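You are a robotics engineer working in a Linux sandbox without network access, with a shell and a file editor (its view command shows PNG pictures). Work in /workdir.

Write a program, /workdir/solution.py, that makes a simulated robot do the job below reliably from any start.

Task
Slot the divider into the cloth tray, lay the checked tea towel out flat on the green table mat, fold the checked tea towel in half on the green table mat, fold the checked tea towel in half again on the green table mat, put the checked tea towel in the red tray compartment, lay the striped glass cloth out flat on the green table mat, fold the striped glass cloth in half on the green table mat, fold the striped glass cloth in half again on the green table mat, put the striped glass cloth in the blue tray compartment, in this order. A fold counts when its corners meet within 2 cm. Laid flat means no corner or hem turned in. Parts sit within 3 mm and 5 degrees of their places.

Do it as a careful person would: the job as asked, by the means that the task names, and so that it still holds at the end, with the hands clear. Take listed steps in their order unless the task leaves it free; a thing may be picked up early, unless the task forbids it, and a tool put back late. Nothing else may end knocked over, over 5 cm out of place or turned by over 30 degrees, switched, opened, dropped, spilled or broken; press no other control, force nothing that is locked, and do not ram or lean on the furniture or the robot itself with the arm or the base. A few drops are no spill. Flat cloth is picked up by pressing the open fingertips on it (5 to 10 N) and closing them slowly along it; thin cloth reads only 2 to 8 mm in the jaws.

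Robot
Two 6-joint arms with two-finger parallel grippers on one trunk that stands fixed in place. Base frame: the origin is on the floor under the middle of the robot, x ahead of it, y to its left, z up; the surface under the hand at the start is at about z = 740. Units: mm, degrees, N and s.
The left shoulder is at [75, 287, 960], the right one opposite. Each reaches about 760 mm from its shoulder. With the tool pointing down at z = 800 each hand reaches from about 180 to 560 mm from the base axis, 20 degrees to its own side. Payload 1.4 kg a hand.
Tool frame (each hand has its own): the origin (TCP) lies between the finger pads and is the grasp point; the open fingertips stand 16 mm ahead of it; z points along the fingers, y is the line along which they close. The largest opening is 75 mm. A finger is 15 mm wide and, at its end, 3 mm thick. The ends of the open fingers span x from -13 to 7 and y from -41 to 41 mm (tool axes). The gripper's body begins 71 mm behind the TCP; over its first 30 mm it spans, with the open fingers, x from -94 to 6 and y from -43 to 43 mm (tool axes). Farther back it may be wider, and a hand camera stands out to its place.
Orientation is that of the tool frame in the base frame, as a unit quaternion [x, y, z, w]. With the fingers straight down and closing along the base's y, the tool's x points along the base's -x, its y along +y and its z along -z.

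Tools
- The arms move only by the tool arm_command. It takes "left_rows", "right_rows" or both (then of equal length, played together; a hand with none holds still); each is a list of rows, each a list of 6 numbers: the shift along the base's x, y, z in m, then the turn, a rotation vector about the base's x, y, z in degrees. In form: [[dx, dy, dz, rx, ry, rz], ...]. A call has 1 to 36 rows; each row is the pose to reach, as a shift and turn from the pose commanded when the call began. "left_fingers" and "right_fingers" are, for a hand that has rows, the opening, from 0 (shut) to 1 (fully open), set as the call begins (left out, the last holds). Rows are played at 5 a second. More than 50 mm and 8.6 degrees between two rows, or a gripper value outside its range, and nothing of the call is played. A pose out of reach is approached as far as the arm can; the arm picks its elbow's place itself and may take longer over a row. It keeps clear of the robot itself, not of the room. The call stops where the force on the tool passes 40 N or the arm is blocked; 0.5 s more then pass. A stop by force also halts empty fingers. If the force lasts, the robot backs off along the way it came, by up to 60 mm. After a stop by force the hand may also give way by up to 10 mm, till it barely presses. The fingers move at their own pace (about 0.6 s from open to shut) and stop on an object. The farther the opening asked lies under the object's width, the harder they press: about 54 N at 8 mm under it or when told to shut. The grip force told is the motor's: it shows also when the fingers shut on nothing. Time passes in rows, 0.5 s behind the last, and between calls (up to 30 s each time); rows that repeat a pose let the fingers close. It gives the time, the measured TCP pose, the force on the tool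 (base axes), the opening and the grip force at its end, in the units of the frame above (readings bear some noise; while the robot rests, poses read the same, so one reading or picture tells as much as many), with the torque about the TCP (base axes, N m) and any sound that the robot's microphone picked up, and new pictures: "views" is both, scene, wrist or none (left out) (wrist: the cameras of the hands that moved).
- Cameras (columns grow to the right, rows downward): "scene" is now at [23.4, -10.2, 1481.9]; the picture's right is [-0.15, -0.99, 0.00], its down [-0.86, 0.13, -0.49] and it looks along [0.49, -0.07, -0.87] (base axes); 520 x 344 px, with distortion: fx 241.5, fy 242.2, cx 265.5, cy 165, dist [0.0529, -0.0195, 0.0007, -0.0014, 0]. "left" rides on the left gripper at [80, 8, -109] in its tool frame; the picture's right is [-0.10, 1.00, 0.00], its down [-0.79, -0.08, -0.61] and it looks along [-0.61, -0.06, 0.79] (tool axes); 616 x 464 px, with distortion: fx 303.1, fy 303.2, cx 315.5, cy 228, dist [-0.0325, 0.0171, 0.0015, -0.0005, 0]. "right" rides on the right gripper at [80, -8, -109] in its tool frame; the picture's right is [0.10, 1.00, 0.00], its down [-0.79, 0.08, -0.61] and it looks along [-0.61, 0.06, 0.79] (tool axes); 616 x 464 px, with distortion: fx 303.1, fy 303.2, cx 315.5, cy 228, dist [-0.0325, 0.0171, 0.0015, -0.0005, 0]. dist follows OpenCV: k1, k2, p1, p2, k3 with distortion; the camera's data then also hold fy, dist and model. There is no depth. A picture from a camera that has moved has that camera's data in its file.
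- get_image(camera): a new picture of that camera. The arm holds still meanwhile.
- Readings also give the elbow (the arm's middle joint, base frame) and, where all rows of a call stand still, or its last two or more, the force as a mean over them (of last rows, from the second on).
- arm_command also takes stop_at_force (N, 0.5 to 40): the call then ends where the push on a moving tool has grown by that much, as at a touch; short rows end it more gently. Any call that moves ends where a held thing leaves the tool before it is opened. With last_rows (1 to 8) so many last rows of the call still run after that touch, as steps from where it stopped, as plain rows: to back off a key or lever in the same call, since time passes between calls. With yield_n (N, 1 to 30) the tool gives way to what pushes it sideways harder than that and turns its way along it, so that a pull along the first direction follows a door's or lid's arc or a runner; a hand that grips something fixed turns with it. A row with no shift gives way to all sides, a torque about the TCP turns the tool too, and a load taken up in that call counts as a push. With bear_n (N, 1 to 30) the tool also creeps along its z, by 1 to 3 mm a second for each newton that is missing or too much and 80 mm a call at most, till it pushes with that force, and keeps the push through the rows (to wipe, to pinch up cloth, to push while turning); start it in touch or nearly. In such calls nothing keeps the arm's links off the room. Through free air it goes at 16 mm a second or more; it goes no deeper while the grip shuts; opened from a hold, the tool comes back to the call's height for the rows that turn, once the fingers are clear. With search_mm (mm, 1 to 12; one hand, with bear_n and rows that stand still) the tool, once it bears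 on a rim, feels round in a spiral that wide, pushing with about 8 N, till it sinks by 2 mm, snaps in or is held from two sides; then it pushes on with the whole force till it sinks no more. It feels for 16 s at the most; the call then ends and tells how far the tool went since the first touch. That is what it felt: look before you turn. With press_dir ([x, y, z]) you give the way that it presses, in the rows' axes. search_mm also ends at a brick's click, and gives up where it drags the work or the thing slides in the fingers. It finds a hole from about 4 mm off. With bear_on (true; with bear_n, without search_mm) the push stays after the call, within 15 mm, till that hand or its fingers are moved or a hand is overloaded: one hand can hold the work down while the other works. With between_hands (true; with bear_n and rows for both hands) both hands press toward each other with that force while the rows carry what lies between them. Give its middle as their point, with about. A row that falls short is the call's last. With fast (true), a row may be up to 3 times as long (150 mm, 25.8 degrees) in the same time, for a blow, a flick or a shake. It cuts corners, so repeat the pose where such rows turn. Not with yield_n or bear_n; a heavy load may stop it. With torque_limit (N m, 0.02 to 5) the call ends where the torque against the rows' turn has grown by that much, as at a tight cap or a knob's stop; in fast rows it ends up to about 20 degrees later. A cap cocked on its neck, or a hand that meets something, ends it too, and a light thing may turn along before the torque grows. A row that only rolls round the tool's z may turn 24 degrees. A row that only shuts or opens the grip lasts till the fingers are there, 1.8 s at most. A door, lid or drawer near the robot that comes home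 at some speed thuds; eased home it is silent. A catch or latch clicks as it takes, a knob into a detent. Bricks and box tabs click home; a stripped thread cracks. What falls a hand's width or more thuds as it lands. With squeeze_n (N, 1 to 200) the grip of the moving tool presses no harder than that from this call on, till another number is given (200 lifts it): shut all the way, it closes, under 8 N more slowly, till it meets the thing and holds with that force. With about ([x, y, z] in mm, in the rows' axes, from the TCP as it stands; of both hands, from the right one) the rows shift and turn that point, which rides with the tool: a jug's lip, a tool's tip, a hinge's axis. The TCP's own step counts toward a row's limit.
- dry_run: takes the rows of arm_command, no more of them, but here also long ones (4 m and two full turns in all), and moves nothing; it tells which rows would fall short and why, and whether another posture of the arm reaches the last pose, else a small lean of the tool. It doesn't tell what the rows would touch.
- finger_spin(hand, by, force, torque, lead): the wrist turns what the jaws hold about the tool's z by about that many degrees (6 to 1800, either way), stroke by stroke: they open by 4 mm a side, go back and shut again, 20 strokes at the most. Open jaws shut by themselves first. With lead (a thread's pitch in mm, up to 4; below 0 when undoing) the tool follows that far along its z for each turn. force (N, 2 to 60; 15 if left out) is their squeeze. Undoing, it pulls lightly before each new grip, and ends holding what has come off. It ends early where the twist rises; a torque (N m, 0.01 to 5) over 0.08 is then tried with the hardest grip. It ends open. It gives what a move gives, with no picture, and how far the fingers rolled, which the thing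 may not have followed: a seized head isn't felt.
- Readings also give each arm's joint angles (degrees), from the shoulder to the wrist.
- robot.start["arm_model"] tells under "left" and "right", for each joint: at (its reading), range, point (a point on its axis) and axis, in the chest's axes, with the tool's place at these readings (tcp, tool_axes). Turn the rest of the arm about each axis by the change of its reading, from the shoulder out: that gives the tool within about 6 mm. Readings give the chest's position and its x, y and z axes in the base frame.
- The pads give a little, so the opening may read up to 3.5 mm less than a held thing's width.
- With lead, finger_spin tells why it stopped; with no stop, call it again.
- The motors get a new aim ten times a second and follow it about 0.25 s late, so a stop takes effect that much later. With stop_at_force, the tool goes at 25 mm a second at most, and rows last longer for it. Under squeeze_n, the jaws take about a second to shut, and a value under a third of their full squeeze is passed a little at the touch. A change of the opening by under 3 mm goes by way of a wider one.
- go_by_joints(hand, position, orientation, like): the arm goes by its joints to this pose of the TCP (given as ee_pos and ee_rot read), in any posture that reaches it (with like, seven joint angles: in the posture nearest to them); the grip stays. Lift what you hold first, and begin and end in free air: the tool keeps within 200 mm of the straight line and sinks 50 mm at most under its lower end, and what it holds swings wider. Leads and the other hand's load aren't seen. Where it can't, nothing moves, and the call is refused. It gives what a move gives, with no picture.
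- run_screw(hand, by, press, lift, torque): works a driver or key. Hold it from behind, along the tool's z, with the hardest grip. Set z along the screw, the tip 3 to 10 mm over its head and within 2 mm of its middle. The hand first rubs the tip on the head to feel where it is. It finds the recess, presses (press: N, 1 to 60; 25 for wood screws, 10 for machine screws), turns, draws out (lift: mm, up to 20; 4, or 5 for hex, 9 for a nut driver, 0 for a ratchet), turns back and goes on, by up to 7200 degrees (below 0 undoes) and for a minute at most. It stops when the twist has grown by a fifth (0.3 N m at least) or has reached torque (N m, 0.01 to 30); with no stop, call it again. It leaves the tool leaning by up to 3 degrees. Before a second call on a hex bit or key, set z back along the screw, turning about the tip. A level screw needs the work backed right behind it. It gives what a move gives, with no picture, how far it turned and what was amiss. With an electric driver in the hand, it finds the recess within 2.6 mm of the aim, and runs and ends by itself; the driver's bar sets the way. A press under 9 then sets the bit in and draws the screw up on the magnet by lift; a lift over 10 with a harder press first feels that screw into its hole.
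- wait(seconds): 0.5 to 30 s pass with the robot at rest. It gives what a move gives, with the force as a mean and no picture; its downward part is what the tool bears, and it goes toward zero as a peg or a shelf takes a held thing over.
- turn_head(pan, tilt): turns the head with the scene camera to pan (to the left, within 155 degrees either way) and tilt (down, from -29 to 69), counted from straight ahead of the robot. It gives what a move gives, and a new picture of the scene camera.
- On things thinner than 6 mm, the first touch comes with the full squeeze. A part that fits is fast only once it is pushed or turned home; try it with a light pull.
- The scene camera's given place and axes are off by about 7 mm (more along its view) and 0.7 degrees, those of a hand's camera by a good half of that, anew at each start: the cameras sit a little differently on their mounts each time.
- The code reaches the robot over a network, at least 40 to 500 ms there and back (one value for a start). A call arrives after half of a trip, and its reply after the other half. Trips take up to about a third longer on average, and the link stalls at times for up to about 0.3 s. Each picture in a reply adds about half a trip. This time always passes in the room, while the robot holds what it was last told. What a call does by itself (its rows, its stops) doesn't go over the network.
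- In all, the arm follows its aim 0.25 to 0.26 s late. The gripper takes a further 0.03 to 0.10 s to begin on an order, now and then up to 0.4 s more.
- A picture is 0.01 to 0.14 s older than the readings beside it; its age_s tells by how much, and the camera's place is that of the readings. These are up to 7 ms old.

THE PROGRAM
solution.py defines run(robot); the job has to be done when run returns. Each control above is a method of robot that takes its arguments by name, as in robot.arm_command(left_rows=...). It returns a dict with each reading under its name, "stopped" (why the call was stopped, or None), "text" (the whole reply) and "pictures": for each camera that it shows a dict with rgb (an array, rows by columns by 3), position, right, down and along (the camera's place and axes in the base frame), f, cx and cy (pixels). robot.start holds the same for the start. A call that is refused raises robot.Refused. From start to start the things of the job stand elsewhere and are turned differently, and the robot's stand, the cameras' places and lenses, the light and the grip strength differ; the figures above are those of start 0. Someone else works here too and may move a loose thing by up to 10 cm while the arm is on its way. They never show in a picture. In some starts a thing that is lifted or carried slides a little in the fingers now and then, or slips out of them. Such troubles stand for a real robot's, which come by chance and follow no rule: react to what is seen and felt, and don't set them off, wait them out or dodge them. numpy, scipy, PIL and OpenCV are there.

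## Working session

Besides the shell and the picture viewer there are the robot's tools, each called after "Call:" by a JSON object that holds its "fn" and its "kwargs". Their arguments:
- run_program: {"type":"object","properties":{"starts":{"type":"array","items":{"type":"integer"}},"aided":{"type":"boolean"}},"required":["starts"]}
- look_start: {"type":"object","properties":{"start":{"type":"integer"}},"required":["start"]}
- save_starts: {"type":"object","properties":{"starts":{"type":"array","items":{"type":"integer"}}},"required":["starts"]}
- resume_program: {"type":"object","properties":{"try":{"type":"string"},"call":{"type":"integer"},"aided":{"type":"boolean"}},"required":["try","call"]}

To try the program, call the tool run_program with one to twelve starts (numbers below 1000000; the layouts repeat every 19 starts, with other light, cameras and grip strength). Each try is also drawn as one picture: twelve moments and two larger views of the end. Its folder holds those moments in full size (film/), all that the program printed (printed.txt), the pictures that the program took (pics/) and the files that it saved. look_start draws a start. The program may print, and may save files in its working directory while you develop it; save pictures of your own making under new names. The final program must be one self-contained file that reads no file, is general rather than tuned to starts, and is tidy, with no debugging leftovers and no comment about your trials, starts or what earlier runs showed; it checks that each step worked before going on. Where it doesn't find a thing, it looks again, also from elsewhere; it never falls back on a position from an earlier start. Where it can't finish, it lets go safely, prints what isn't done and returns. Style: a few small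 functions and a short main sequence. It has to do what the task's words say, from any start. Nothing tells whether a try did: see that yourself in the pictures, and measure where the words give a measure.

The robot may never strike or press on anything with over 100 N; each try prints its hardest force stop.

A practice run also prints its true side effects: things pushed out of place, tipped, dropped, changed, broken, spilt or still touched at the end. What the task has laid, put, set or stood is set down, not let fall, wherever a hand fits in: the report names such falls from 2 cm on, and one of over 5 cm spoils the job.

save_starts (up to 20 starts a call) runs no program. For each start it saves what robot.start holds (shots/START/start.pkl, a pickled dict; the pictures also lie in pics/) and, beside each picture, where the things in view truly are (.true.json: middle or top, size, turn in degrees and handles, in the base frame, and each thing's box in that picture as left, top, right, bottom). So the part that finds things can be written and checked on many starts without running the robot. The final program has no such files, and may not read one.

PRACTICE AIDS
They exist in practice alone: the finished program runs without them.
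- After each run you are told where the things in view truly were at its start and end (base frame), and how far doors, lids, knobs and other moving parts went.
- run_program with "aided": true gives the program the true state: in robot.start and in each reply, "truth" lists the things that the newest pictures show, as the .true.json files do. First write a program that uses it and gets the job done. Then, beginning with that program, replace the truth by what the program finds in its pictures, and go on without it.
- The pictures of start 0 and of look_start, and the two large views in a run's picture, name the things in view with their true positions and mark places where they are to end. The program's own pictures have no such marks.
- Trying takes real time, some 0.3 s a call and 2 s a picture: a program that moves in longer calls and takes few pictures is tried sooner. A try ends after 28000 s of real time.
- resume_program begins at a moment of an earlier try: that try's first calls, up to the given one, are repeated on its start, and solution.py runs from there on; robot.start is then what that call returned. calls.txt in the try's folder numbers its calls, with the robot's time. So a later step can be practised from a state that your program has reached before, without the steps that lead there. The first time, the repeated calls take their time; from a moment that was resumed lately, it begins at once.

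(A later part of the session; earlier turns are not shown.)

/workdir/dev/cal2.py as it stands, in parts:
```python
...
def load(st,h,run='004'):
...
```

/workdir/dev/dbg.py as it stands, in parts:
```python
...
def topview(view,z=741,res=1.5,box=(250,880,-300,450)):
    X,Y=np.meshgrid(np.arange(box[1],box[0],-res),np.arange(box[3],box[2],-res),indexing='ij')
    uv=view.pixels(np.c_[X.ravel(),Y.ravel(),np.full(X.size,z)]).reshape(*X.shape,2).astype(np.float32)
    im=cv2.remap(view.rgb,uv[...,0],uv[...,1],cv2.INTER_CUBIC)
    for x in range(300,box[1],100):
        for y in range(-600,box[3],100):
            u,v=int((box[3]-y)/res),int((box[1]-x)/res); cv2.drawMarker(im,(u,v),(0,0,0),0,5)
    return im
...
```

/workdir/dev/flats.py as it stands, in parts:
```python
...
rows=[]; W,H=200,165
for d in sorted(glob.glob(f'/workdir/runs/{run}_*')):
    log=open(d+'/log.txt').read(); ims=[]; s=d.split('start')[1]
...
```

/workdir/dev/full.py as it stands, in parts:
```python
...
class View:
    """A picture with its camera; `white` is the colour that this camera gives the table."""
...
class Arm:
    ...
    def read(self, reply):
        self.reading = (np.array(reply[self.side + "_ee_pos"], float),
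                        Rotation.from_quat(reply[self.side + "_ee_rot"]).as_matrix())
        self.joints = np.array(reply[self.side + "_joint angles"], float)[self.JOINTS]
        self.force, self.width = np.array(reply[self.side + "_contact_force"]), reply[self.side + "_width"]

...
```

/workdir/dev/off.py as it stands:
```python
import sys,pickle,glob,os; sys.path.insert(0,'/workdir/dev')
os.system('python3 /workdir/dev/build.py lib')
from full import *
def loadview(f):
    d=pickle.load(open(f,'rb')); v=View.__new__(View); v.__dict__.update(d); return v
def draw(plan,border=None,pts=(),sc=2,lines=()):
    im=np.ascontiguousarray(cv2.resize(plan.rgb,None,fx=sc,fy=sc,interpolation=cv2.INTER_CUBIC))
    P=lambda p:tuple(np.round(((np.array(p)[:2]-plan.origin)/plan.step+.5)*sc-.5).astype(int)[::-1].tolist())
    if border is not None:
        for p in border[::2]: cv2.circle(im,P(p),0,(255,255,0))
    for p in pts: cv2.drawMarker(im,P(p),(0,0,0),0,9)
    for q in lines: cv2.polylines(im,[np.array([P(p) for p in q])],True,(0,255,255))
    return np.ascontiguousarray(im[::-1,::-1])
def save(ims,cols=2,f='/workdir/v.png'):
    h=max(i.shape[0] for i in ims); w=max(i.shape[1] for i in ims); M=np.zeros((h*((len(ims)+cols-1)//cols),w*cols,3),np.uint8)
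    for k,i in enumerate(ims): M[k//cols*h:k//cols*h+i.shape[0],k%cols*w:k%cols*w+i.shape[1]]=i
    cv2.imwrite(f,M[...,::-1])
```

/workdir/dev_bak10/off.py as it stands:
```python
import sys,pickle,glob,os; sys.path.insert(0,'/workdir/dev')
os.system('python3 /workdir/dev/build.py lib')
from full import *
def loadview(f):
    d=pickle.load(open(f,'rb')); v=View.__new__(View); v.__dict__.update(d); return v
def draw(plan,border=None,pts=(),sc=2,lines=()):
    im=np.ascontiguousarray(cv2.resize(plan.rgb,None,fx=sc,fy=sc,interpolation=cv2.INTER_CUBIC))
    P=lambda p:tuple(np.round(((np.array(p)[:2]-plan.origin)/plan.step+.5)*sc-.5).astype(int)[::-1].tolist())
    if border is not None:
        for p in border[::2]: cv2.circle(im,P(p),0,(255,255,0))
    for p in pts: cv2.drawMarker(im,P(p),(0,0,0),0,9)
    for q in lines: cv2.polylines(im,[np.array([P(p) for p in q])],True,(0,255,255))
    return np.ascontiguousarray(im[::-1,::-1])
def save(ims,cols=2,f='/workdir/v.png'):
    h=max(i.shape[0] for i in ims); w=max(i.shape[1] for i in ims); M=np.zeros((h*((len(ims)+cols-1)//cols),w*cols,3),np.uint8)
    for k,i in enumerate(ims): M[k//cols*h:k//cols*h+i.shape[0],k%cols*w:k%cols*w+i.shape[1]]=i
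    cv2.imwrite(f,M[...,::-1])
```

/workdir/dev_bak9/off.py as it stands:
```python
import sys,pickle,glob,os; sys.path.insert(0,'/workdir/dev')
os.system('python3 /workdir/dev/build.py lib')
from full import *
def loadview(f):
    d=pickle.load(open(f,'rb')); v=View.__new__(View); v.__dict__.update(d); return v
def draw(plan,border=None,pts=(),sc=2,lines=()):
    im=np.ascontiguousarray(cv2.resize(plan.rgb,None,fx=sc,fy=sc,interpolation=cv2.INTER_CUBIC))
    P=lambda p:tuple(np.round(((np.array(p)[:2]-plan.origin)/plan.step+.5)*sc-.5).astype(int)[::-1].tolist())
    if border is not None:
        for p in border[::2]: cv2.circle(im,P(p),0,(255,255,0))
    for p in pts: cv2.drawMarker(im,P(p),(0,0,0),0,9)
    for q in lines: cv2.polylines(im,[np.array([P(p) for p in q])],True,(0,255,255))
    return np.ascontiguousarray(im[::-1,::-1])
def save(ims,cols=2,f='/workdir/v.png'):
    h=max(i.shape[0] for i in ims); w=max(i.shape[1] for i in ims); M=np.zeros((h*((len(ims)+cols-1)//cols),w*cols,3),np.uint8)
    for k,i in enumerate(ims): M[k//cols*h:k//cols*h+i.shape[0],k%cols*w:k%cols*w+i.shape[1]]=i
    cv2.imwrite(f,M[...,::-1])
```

View /workdir/v.png

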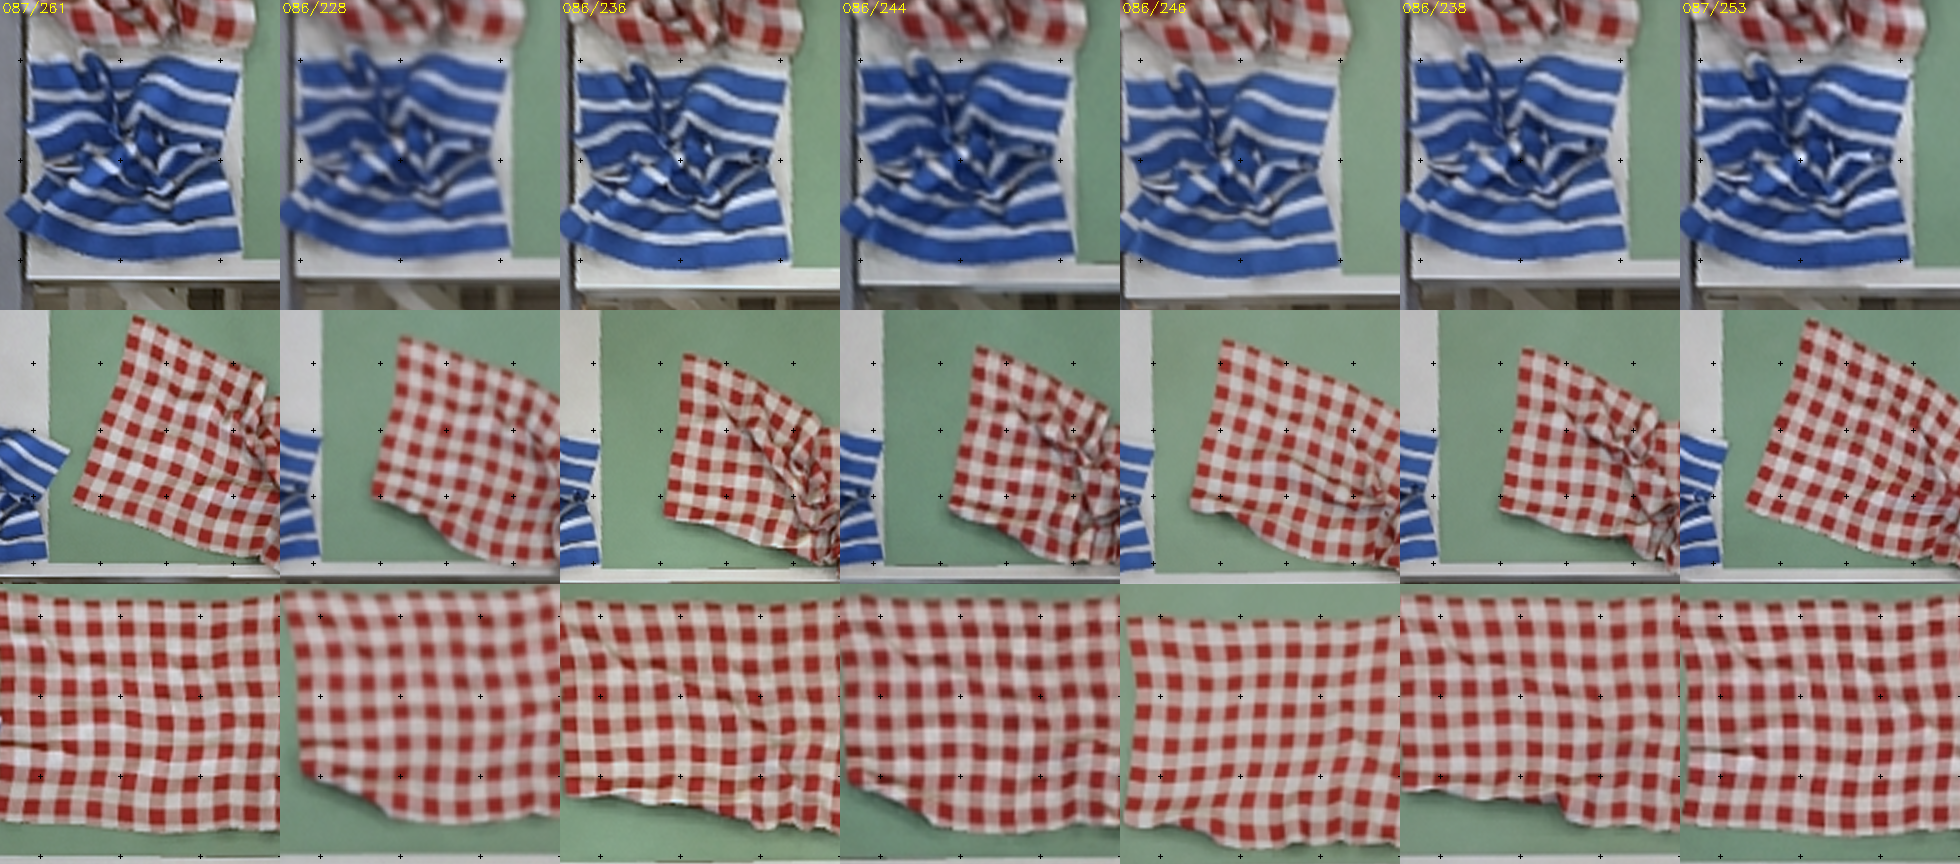

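```bash
cd /workdir; ls dev/*.py | tr '\n' ' '; grep -nE "CORNER|SECOND|JUT |LAND" runs/087_start253/log.txt | head -30; ls runs/087_start253 | grep -E "^v_1[5-9]" | tr '\n' ' '; grep -E "JUTS" runs/087_start256/log.txt | cut -c1-90 | head -40
```

```text
dev/build.py dev/cal1.py dev/cal2.py dev/cal3.py dev/cal4.py dev/cal5.py dev/cal6.py dev/cal7.py dev/clr.py dev/dbg.py dev/e1.py dev/e10.py dev/e11.py dev/e12.py dev/e13.py dev/e14.py dev/e15.py dev/e16.py dev/e17.py dev/e18.py dev/e19.py dev/e2.py dev/e20.py dev/e21.py dev/e22.py dev/e23.py dev/e24.py dev/e25.py dev/e26.py dev/e27.py dev/e28.py dev/e29.py dev/e3.py dev/e30.py dev/e31.py dev/e32.py dev/e33.py dev/e34.py dev/e35.py dev/e36.py dev/e37.py dev/e38.py dev/e39.py dev/e4.py dev/e40.py dev/e41.py dev/e42.py dev/e42a.py dev/e42b.py dev/e43.py dev/e44.py dev/e45.py dev/e46.py dev/e5.py dev/e6.py dev/e7.py dev/e8.py dev/e9.py dev/ed.py dev/exp.py dev/exp_old.py dev/fetchv.py dev/flats.py dev/full.py dev/grid.py dev/halves.py dev/k2.py dev/kin.py dev/lib0.py dev/mont.py dev/off.py dev/p1_core.py dev/p2_divider.py dev/p3_cloth.py dev/p4_fold.py dev/p5_job.py dev/pick.py dev/rows.py dev/seq.py dev/sheet.py dev/stack.py dev/t1.py dev/t2.py dev/t3.py dev/t_hem.py dev/tv.py dev/wtop.py 109:[129 210s] JUT 23.13 [273.2 117.7] [550.  135.9]
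110:[129 210s] JUT 26.78 [ 276.3 -130.5] [ 551.1 -166.2]
129:[142 231s] CORNER [-28.6 -31.7] [-0.1 -0.6  1.1]
130:[143 231s] CORNER [-24.6  48.3] [0.7 1.2 1. ]
132:[145 234s] SECOND [-1.2 30.9]
133:[146 234s] SECOND [  1.2 -40.3]
135:[147 237s] LAND [ 2.7 -0.4  4.1] 1.6 [0.6 0.6 1.5] 1.6
162:[178 292s] JUT 22.93 [273.3  41.5] [552.  60.]
163:[178 292s] JUT 26.12 [ 276.4 -100.2] [ 548. -142.]
183:[193 312s] CORNER [-25.4   1.5] [ 0.8 -1.6  2.5]
184:[194 312s] CORNER [-7.8 14.3] [0.4 1.5 0.3]
186:[196 315s] SECOND [-0.4  3.5]
187:[197 315s] SECOND [ 3.6 -6.9]
189:[198 317s] LAND [ 3.2 -3.3  5.3] 2.6 [-1.   3.   2.5] 2.5
251:[265 438s] JUT 27.55 [274.  109.4] [527.8 141.5]
252:[265 438s] JUT 26.0 [ 275.6 -121.7] [ 530.2 -142.3]
271:[278 456s] CORNER [-4.6 -5. ] [-0.1 -1.7  0.3]
272:[279 456s] CORNER [-11.8   2.2] [ 2.3 -0.4  0.6]
274:[281 459s] SECOND [ 1.2 -0.6]
275:[282 459s] SECOND [2.8 1.8]
277:[283 461s] LAND [ 0.9 -1.4  0.7] 1.5 [1.  0.2 2.1] 2.0
325:[335 551s] JUT 25.43 [272.9  16.3] [524.  24.]
326:[335 551s] JUT 31.47 [276.6 -70.1] [ 528. -118.]
346:[350 570s] CORNER [-35.8   3.5] [ 2.5 -4.3  3.4]
347:[351 570s] CORNER [-28.6   4.3] [ 1.1  0.3 -0.7]
349:[353 573s] SECOND [0.4 0.7]
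350:[354 573s] SECOND [7.6 3.1]
352:[355 576s] LAND [  2.3 -13.3   9.9] 2.7 [-5.2 12.8  5.7] 3.0
v_153_scene.pkl v_155_left.pkl v_157_left.pkl v_160_right.pkl v_169_scene.pkl v_170_scene.pkl v_178_scene.pkl v_185_left.pkl v_186_right.pkl v_190_scene.pkl v_191_scene.pkl v_193_left.pkl v_194_right.pkl v_196_left.pkl v_197_right.pkl v_199_left.pkl [122 187s] JUTS [-36.6 -40.5] -0.19 [320.  -16.2]
[129 198s] JUTS [22.6 24.7] -1.49 [257.6  -1.7]
[171 264s] JUTS [-31.1 -38.9] 1.81 [316.5 -22.9]
[178 275s] JUTS [20.  31.7] -1.68 [255.7 -23.9]
[185 286s] JUTS [20.5 31.7] -1.4 [255.4 -24.7]
[192 297s] JUTS [20.5 31.7] -1.49 [255.5 -25.2]
[199 308s] JUTS [20.5 31.8] -1.96 [255.4 -25. ]
[206 319s] JUTS [21.  30.8] -1.14 [255.6 -24.9]
[286 450s] JUTS [-42.3 -47.8] 2.91 [326.7 -28.4]
[293 460s] JUTS [25.3 22.5] 1.36 [257.4  -8.1]
[340 529s] JUTS [-25.3 -41.6] 0.39 [314.9 -14.7]
[347 540s] JUTS [21.6 32.9] -5.96 [254.2 -21.5]
[354 551s] JUTS [21.6 32.8] -6.38 [254.3 -19.2]
[361 562s] JUTS [22.9 31.1] -5.87 [254.5 -22.3]
[368 573s] JUTS [22.3 32.5] -6.62 [254.1 -16.7]
[375 584s] JUTS [23.8 30.8] -5.55 [254.2 -19.4]
[394 611s] JUTS [25.8 32.3] -3.77 [252.6 -31.6]
[401 622s] JUTS [24.8 31.7] -6.42 [253.2 -17.1]
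[408 633s] JUTS [27.2 33.5] -4.97 [251.1 -19.3]
[415 644s] JUTS [27.2 33.8] -4.96 [251.  -19.2]
[422 655s] JUTS [28.1 35. ] -3.64 [250.  -22.8]
[429 666s] JUTS [27.7 32.8] -4.63 [251.3 -19.4]
[436 677s] JUTS [27.4 33. ] -4.44 [251.3 -19.3]
[455 703s] JUTS [29.2 30.6] -1.32 [251.8 -31.6]
[462 715s] JUTS [25.6 36.3] -3.56 [250.5 -23.4]
[469 726s] JUTS [26.4 34. ] -3.33 [251.4 -24.1]
[476 737s] JUTS [25.6 34.2] -3.44 [251.5 -18.8]
[483 748s] JUTS [27.4 35.3] -2.96 [250.2 -24.5]
[490 759s] JUTS [26.5 33.4] -2.87 [251.6 -20.9]
[497 770s] JUTS [28.6 34.6] -1.85 [249.9 -25. ]
[504 781s] JUTS [26.9 35.3] -2.78 [250.4 -23.4]
[514 794s] JUTS [26.4 33.1] -2.47 [251.8 -23.2]
[521 806s] JUTS [26.6 33.6] -2.35 [251.4 -19.9]
[528 816s] JUTS [29.2 34.2] -1.58 [249.9 -25.4]
[535 827s] JUTS [28.1 35.1] -2.44 [249.9 -23.8]
[542 838s] JUTS [26.6 34.9] -2.84 [250.7 -19. ]
[549 849s] JUTS [28.9 34.5] -1.4 [249.9 -26.8]
[556 860s] JUTS [26.6 35.4] -2.69 [250.5 -19. ]
[563 872s] JUTS [29.2 34.5] -1.17 [249.7 -27.5]
```

```bash
cd /workdir; for d in runs/086_* runs/087_*; do echo "${d##*t} $(grep -h LAND $d/log.txt | sed -E 's/^\[[0-9]+ [0-9]+s\] LAND//; s/\.[0-9]*//g; s/  */ /g; s/\[ /[/g; s/ \]/]/g' | tr '\n' '|')"; done; cat dev/clr.py | head -40; python3 dev/sheet.py 087 landed:3:0.7 quarter:1:1.1 corner:1:1.2
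```

```text
228  [0 -5 4] 1 [-0 4 3] 2| [3 -3 4] 2 [-2 5 4] 2| [0 -0 1] 2 [1 0 0] 1| [4 -10 8] 2 [-7 12 6] 3|
229  [3 -2 7] 1 [0 2 2] 2| [0 -1 3] 2 [-0 1 2] 2| [0 -3 2] 1 [1 2 3] 1| [4 -5 5] 2 [-3 6 3] 2|
230  [1 -0 2] 1 [-0 0 1] 2| [0 -1 2] 2 [1 1 1] 1| [3 -1 6] 2 [0 1 3] 2| [1 0 3] 1 [0 1 0] 2|
231  [-2 -7 4] 1 [-0 4 3] 1| [0 -8 5] 3 [-3 9 5] 2| [-0 -6 3] 1 [1 5 3] 2| [3 -7 9] 2 [-4 7 4] 3|
232  [3 -0 5] 1 [1 3 4] 1| [0 -2 4] 2 [1 -0 2] 2| [1 -2 2] 1 [1 2 2] 2| [2 -1 -3] 2 [2 2 7] 2|
234  [-4 -17 8] 1 [1 16 7] 2|
236  [0 -4 4] 2 [0 5 5] 2| [0 -0 2] 2 [0 0 2] 2|
238  [1 -4 4] 2 [0 3 3] 2| [3 -2 5] 2 [-1 3 2] 2| [-0 -1 0] 1 [1 1 1] 1| [1 -11 7] 1 [-5 11 8] 2|
240  [2 -2 2] 1 [0 1 2] 2| [1 -0 3] 2 [0 0 1] 2| [-0 -5 3] 1 [0 5 4] 1| [3 -5 7] 2 [-2 5 1] 2|
242  [4 -8 8] 2 [-0 9 4] 1| [2 -2 4] 2 [0 2 0] 2| [0 -5 2] 1 [-0 3 1] 1| [6 -5 7] 2 [-7 8 4] 2|
244  [0 -4 5] 2 [-1 4 3] 1| [3 -3 4] 2 [0 2 3] 2| [1 -0 1] 1 [-0 0 1] 1| [5 -10 9] 2 [-10 13 6] 2|
246  [-1 -8 4] 3 [-1 9 6] 1| [2 -2 3] 3 [-0 3 2] 2|
249  [-0 -1 1] 1 [1 -1 2] 2| [1 -2 6] 2 [0 1 2] 2| [0 -2 0] 1 [1 1 -0] 1|
252  [0 -1 2] 1 [0 0 1] 2| [0 -1 6] 2 [0 1 3] 2|
253  [2 -0 4] 1 [0 0 1] 1| [3 -3 5] 2 [-1 3 2] 2| [0 -1 0] 1 [1 0 2] 2| [2 -13 9] 2 [-5 12 5] 3|
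254  [0 -0 3] 1 [0 2 1] 2| [0 -2 3] 3 [-0 3 3] 1| [0 -1 2] 1 [0 0 1] 2| [-0 -8 7] 2 [-2 9 7] 2|
255  [-0 -0 3] 2 [1 2 3] 1| [3 -1 6] 1 [1 0 0] 2| [1 -3 0] 1 [1 -1 1] 1| [5 -8 7] 2 [-4 10 5] 3|
256  [2 -2 6] 1 [0 1 1] 2| [0 -0 0] 2 [-0 1 2] 2| [0 -1 1] 2 [1 1 1] 2|
258  [0 -1 1] 2 [2 2 0] 2| [0 -1 3] 2 [0 2 1] 2|
260  [2 -1 5] 2 [1 1 0] 2| [1 -1 3] 2 [-0 1 2] 2| [2 -1 2] 1 [1 0 1] 1| [3 -8 8] 2 [-3 8 4] 2|
261  [0 -0 1] 2 [0 0 2] 2| [-0 -0 1] 1 [0 2 1] 2| [0 -1 0] 1 [1 1 1] 2| [3 -6 5] 3 [-4 7 3] 2|
262  [0 -2 3] 2 [1 1 1] 2| [0 -1 2] 3 [0 1 2] 2| [0 -2 1] 1 [0 0 2] 1| [-0 -11 7] 3 [-2 10 6] 2|
263  [0 0 1] 1 [1 1 2] 2| [1 -0 2] 2 [-0 1 3] 2| [0 -1 0] 2 [1 1 1] 1| [3 -5 5] 2 [-1 5 2] 2|
265  [1 -1 2] 1 [1 0 2] 2| [4 -3 -2] 2 [-0 0 1] 1| [-0 -2 -2] 1 [0 1 1] 2| [1 -2 3] 2 [-2 4 2] 2|
exec(open('/workdir/dev/off.py').read())
st=pickle.load(open('/workdir/shots/1/start.pkl','rb'))
L,R=Arm('left',st),Arm('right',st)
def body(a,pose):
    ax=a.leaned(pose[0],pose[1]); j,ok=a.solve(*a.command(pose[0],ax)); p,t,pts,_=a.chain(j)
    seg={'up':(pts[1],pts[2]),'fore':(pts[2],pts[3]),'w1':(pts[3],pts[4]),'w2':(pts[4],p-t[:,2]*80),'cam':(p+t@[0,0,-109],p+t@[80,0,-109]),'body':(p+t@[0,0,-100],p+t@[-60,0,-100])}
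    return {k:np.linspace(*v,12) for k,v in seg.items()},j,ok,np.linalg.norm(turn_vector(ax@pose[1].T))
def clr(pl,pr,say=True):
    a,ja,oa,la=body(L,pl); b,jb,ob,lb=body(R,pr)
    d=sorted((np.linalg.norm(u[:,None]-v,axis=2).min().round(),k,l) for k,u in a.items() for l,v in b.items())
    if say: print([(int(x),k,l) for x,k,l in d[:3]],oa,ob,round(la),round(lb),ja.round(),jb.round())
    return d[0][0]
```

View /workdir/v.png

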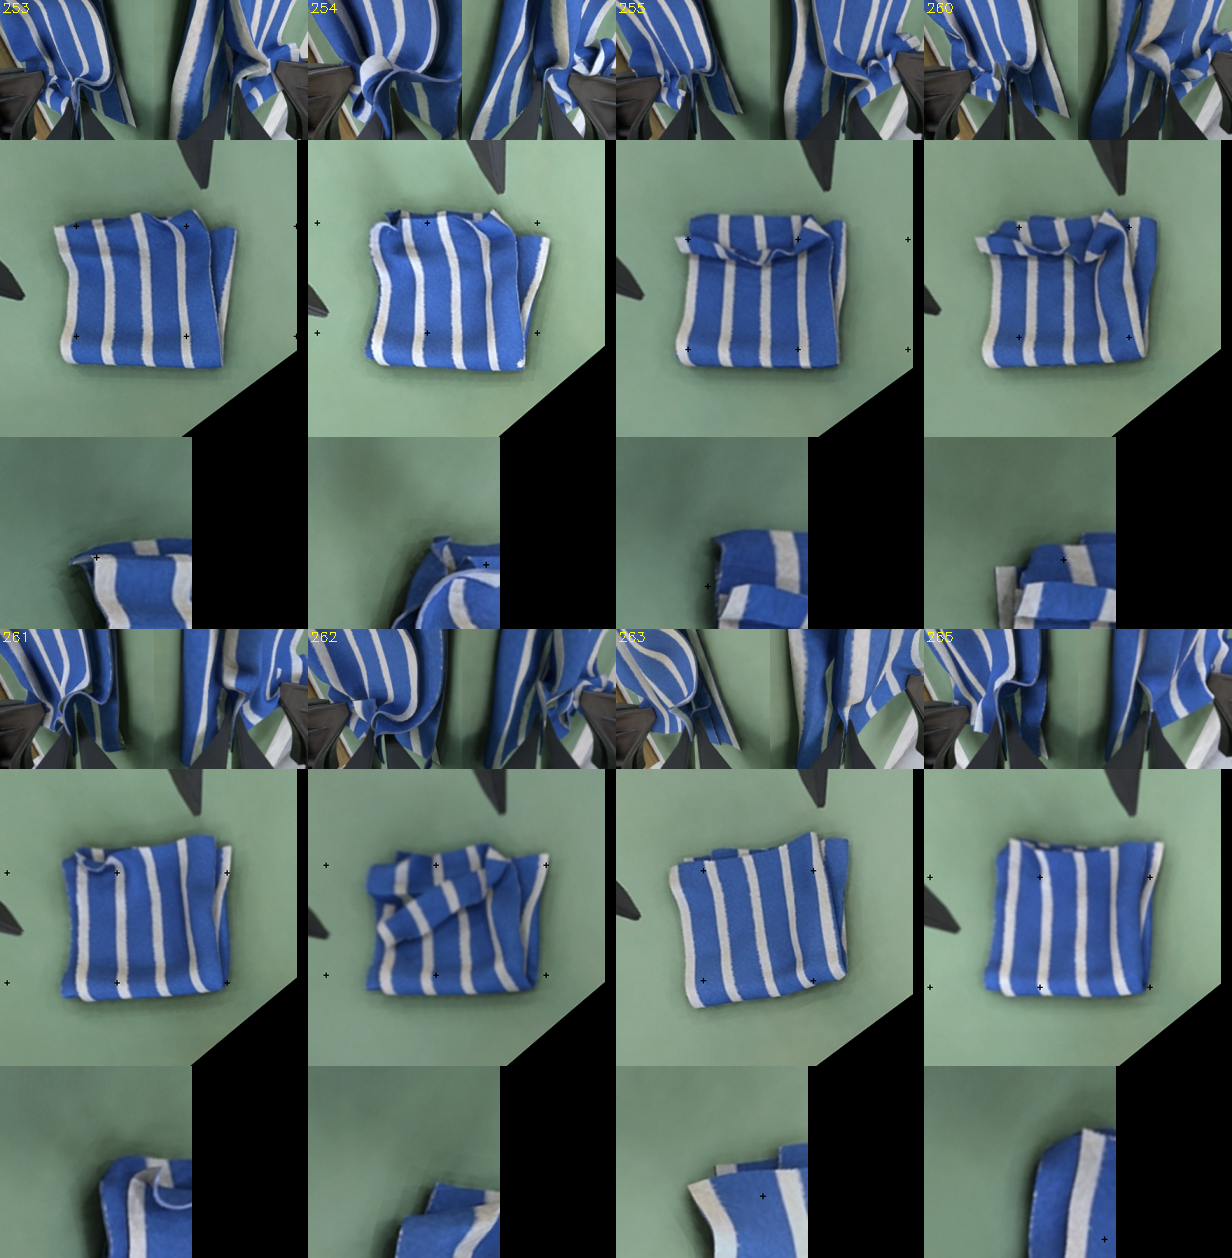

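```bash
cd /workdir; python3 dev/sheet.py 086 landed:3:0.7 quarter:1:1.1 corner:1:1.2; cp v.png v2.png;  python3 dev/sheet.py 087 scoop:-1:0.9 behind:-1:1.2; grep -A22 "JUT 25.43" runs/087_start253/log.txt | grep -E "SP|JUT"
```

```text
[335 551s] JUT 25.43 [272.9  16.3] [524.  24.]
[335 551s] JUT 31.47 [276.6 -70.1] [ 528. -118.]
[338 557s] SP [-6.8 42.2 10.2 72.4] [ -2.3 -44.3  11.1  69.9]
[339 560s] SP [ -3.3   3.5 -33.9  72.4] [ -2.2  -4.3 -34.5  69.9]
[340 561s] SP [ -4.2   1.4 -14.9  62.1] [ -2.7  -2.5 -14.9  61.7]
[343 562s] SP [-2.2 -0.3 -2.9 52. ] [-2.8 -0.9 -3.3 51.7]
[344 564s] SP [-2.9  0.3  2.3 30.2] [-2.2 -1.4  1.7 30. ]
[345 566s] SP [-1.9 -1.6  7.   2.8] [0.  1.6 6.4 3. ]
[346 567s] SP [27.3 -0.8 58.   2.8] [28.8 -0.3 58.3  3. ]
```

View /workdir/v2.png

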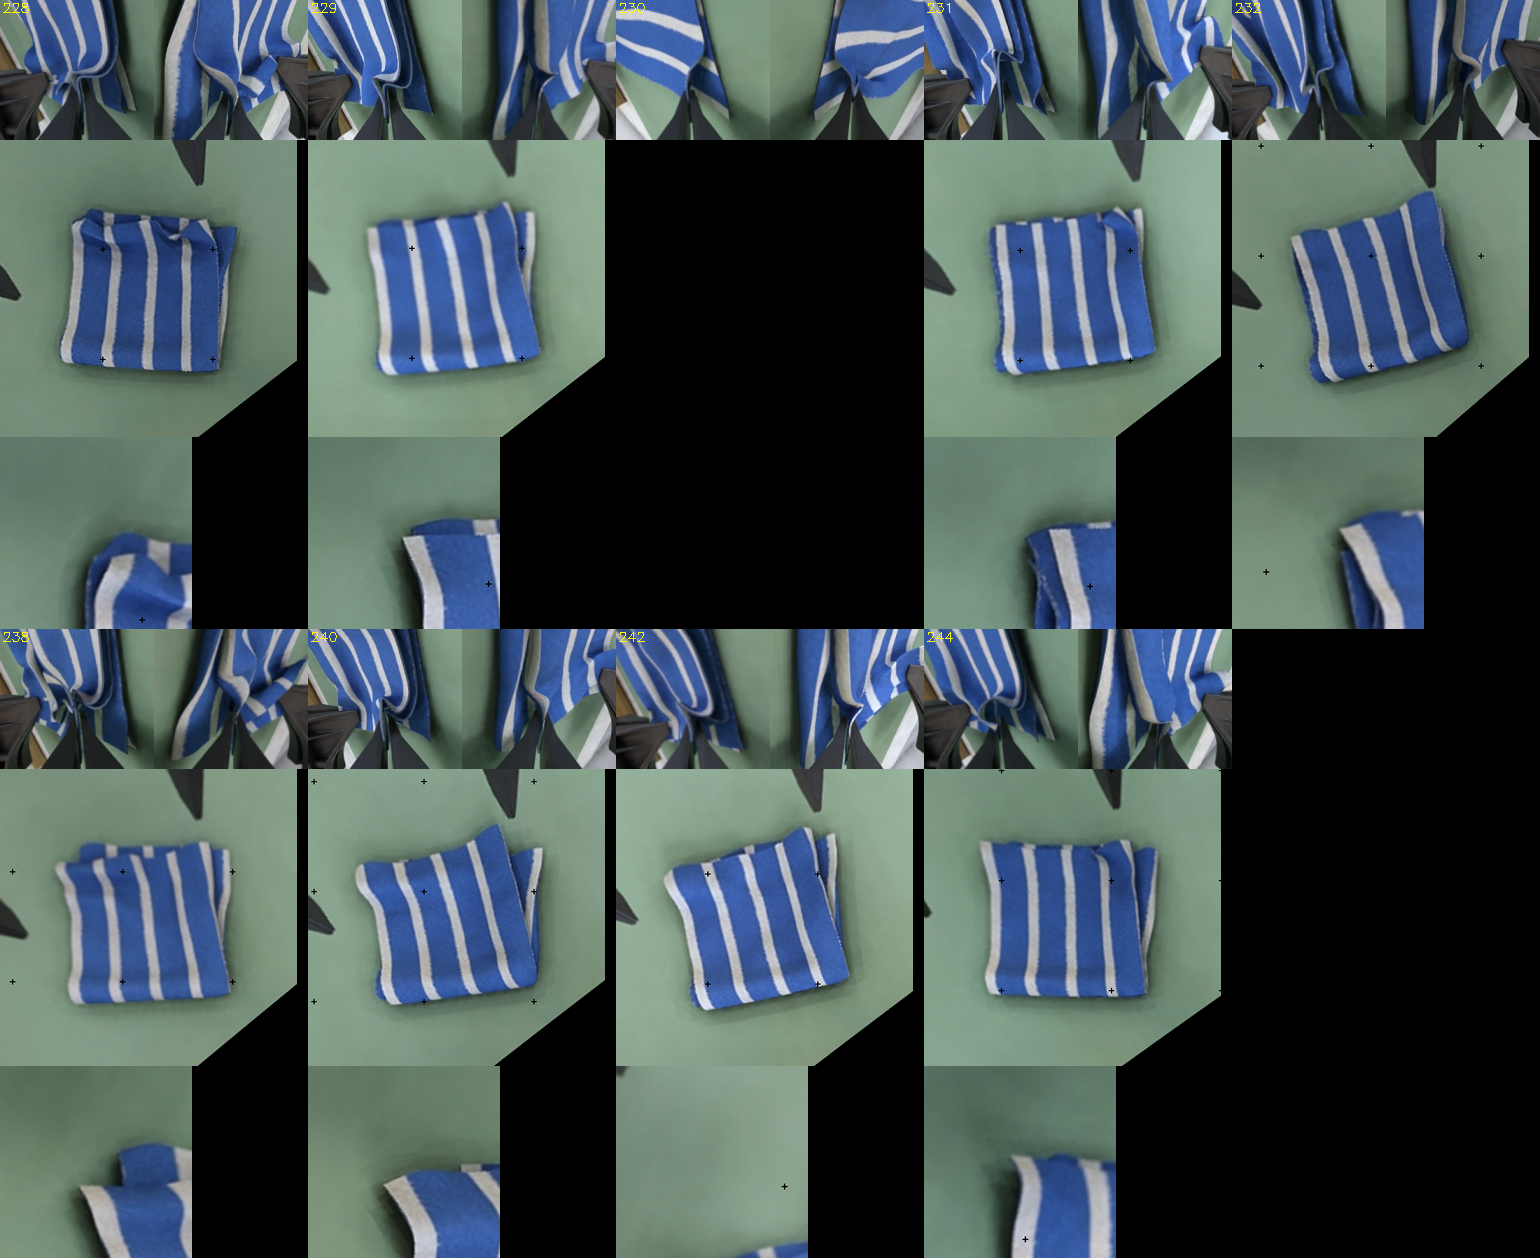

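View /workdir/v.png

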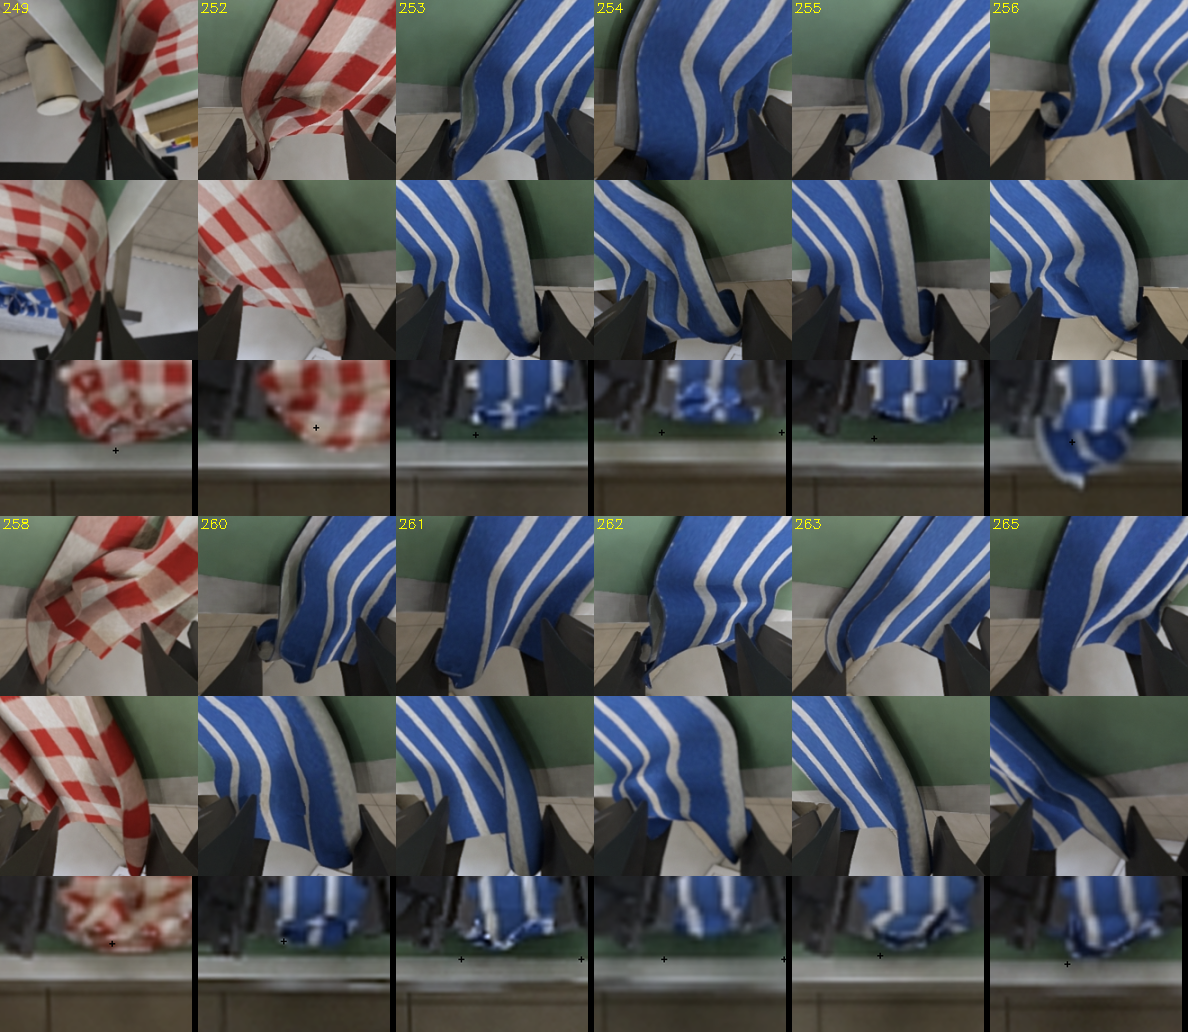

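```bash
cd /workdir; cat > dev/aimv.py <<'E'
# aimv.py RUN kind k : after-fold pictures with the sighted base corners marked
import cv2,glob,re,sys,numpy as np,pickle
exec(open('/workdir/dev/off.py').read())
from dbg import topview
run,kind,k=sys.argv[1],sys.argv[2],int(sys.argv[3]); out=[]
A=lambda s:np.array(s.split(),float)
for d in sorted(glob.glob(f'/workdir/runs/{run}_*')):
    T=[];C=[];F=[]
    for l in open(d+'/log.txt'):
        b=re.findall(r'\[([-\d. e]+)\]',l)
        if '] JUT ' in l: T.append(A(b[1]))
        if '] CORNER' in l: C.append(np.array([np.nan]*2) if 'None' in l else A(b[0]))
        if 'FOLD '+kind in l: F.append((int(l[1:].split()[0]),np.array(T[-2:])+np.array(C[-2:]),A(b[-1])))
    if len(F)<=k: continue
    n,t,c=F[k]
    f=[x for x in sorted(glob.glob(d+'/v_*t.pkl')) if int(x.split('/')[-1].split('_')[1])>n][0]
    v=View.__new__(View); v.__dict__.update(pickle.load(open(f,'rb')))
    rx,ry=(125,175) if kind=='half' else (125,110); res=.75
    box=(int(c[0])-rx,int(c[0])+rx,int(c[1])-ry,int(c[1])+ry); im=topview(v,745,res,box)
    for p in t:
        if np.isfinite(p).all(): cv2.drawMarker(im,(int((box[3]-p[1])/res),int((box[1]-p[0])/res)),(255,255,0),0,13,2)
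    cv2.putText(im,d[-3:],(2,12),0,.45,(255,255,0),1); out.append(im[:int(2*rx/res),:int(2*ry/res),::-1])
per=4 if kind=='half' else 6
while len(out)%per: out.append(out[0]*0)
cv2.imwrite('/workdir/v.png',np.vstack([np.hstack(out[i:i+per]) for i in range(0,len(out),per)]))
E
python3 dev/aimv.py 086 quarter 0; cp v.png a.png; python3 dev/aimv.py 086 quarter 1; python3 -c "
import cv2,numpy as np
cv2.imwrite('v.png',np.vstack([cv2.imread('a.png'),cv2.imread('v.png')]))"
```

```text
(no output)
```

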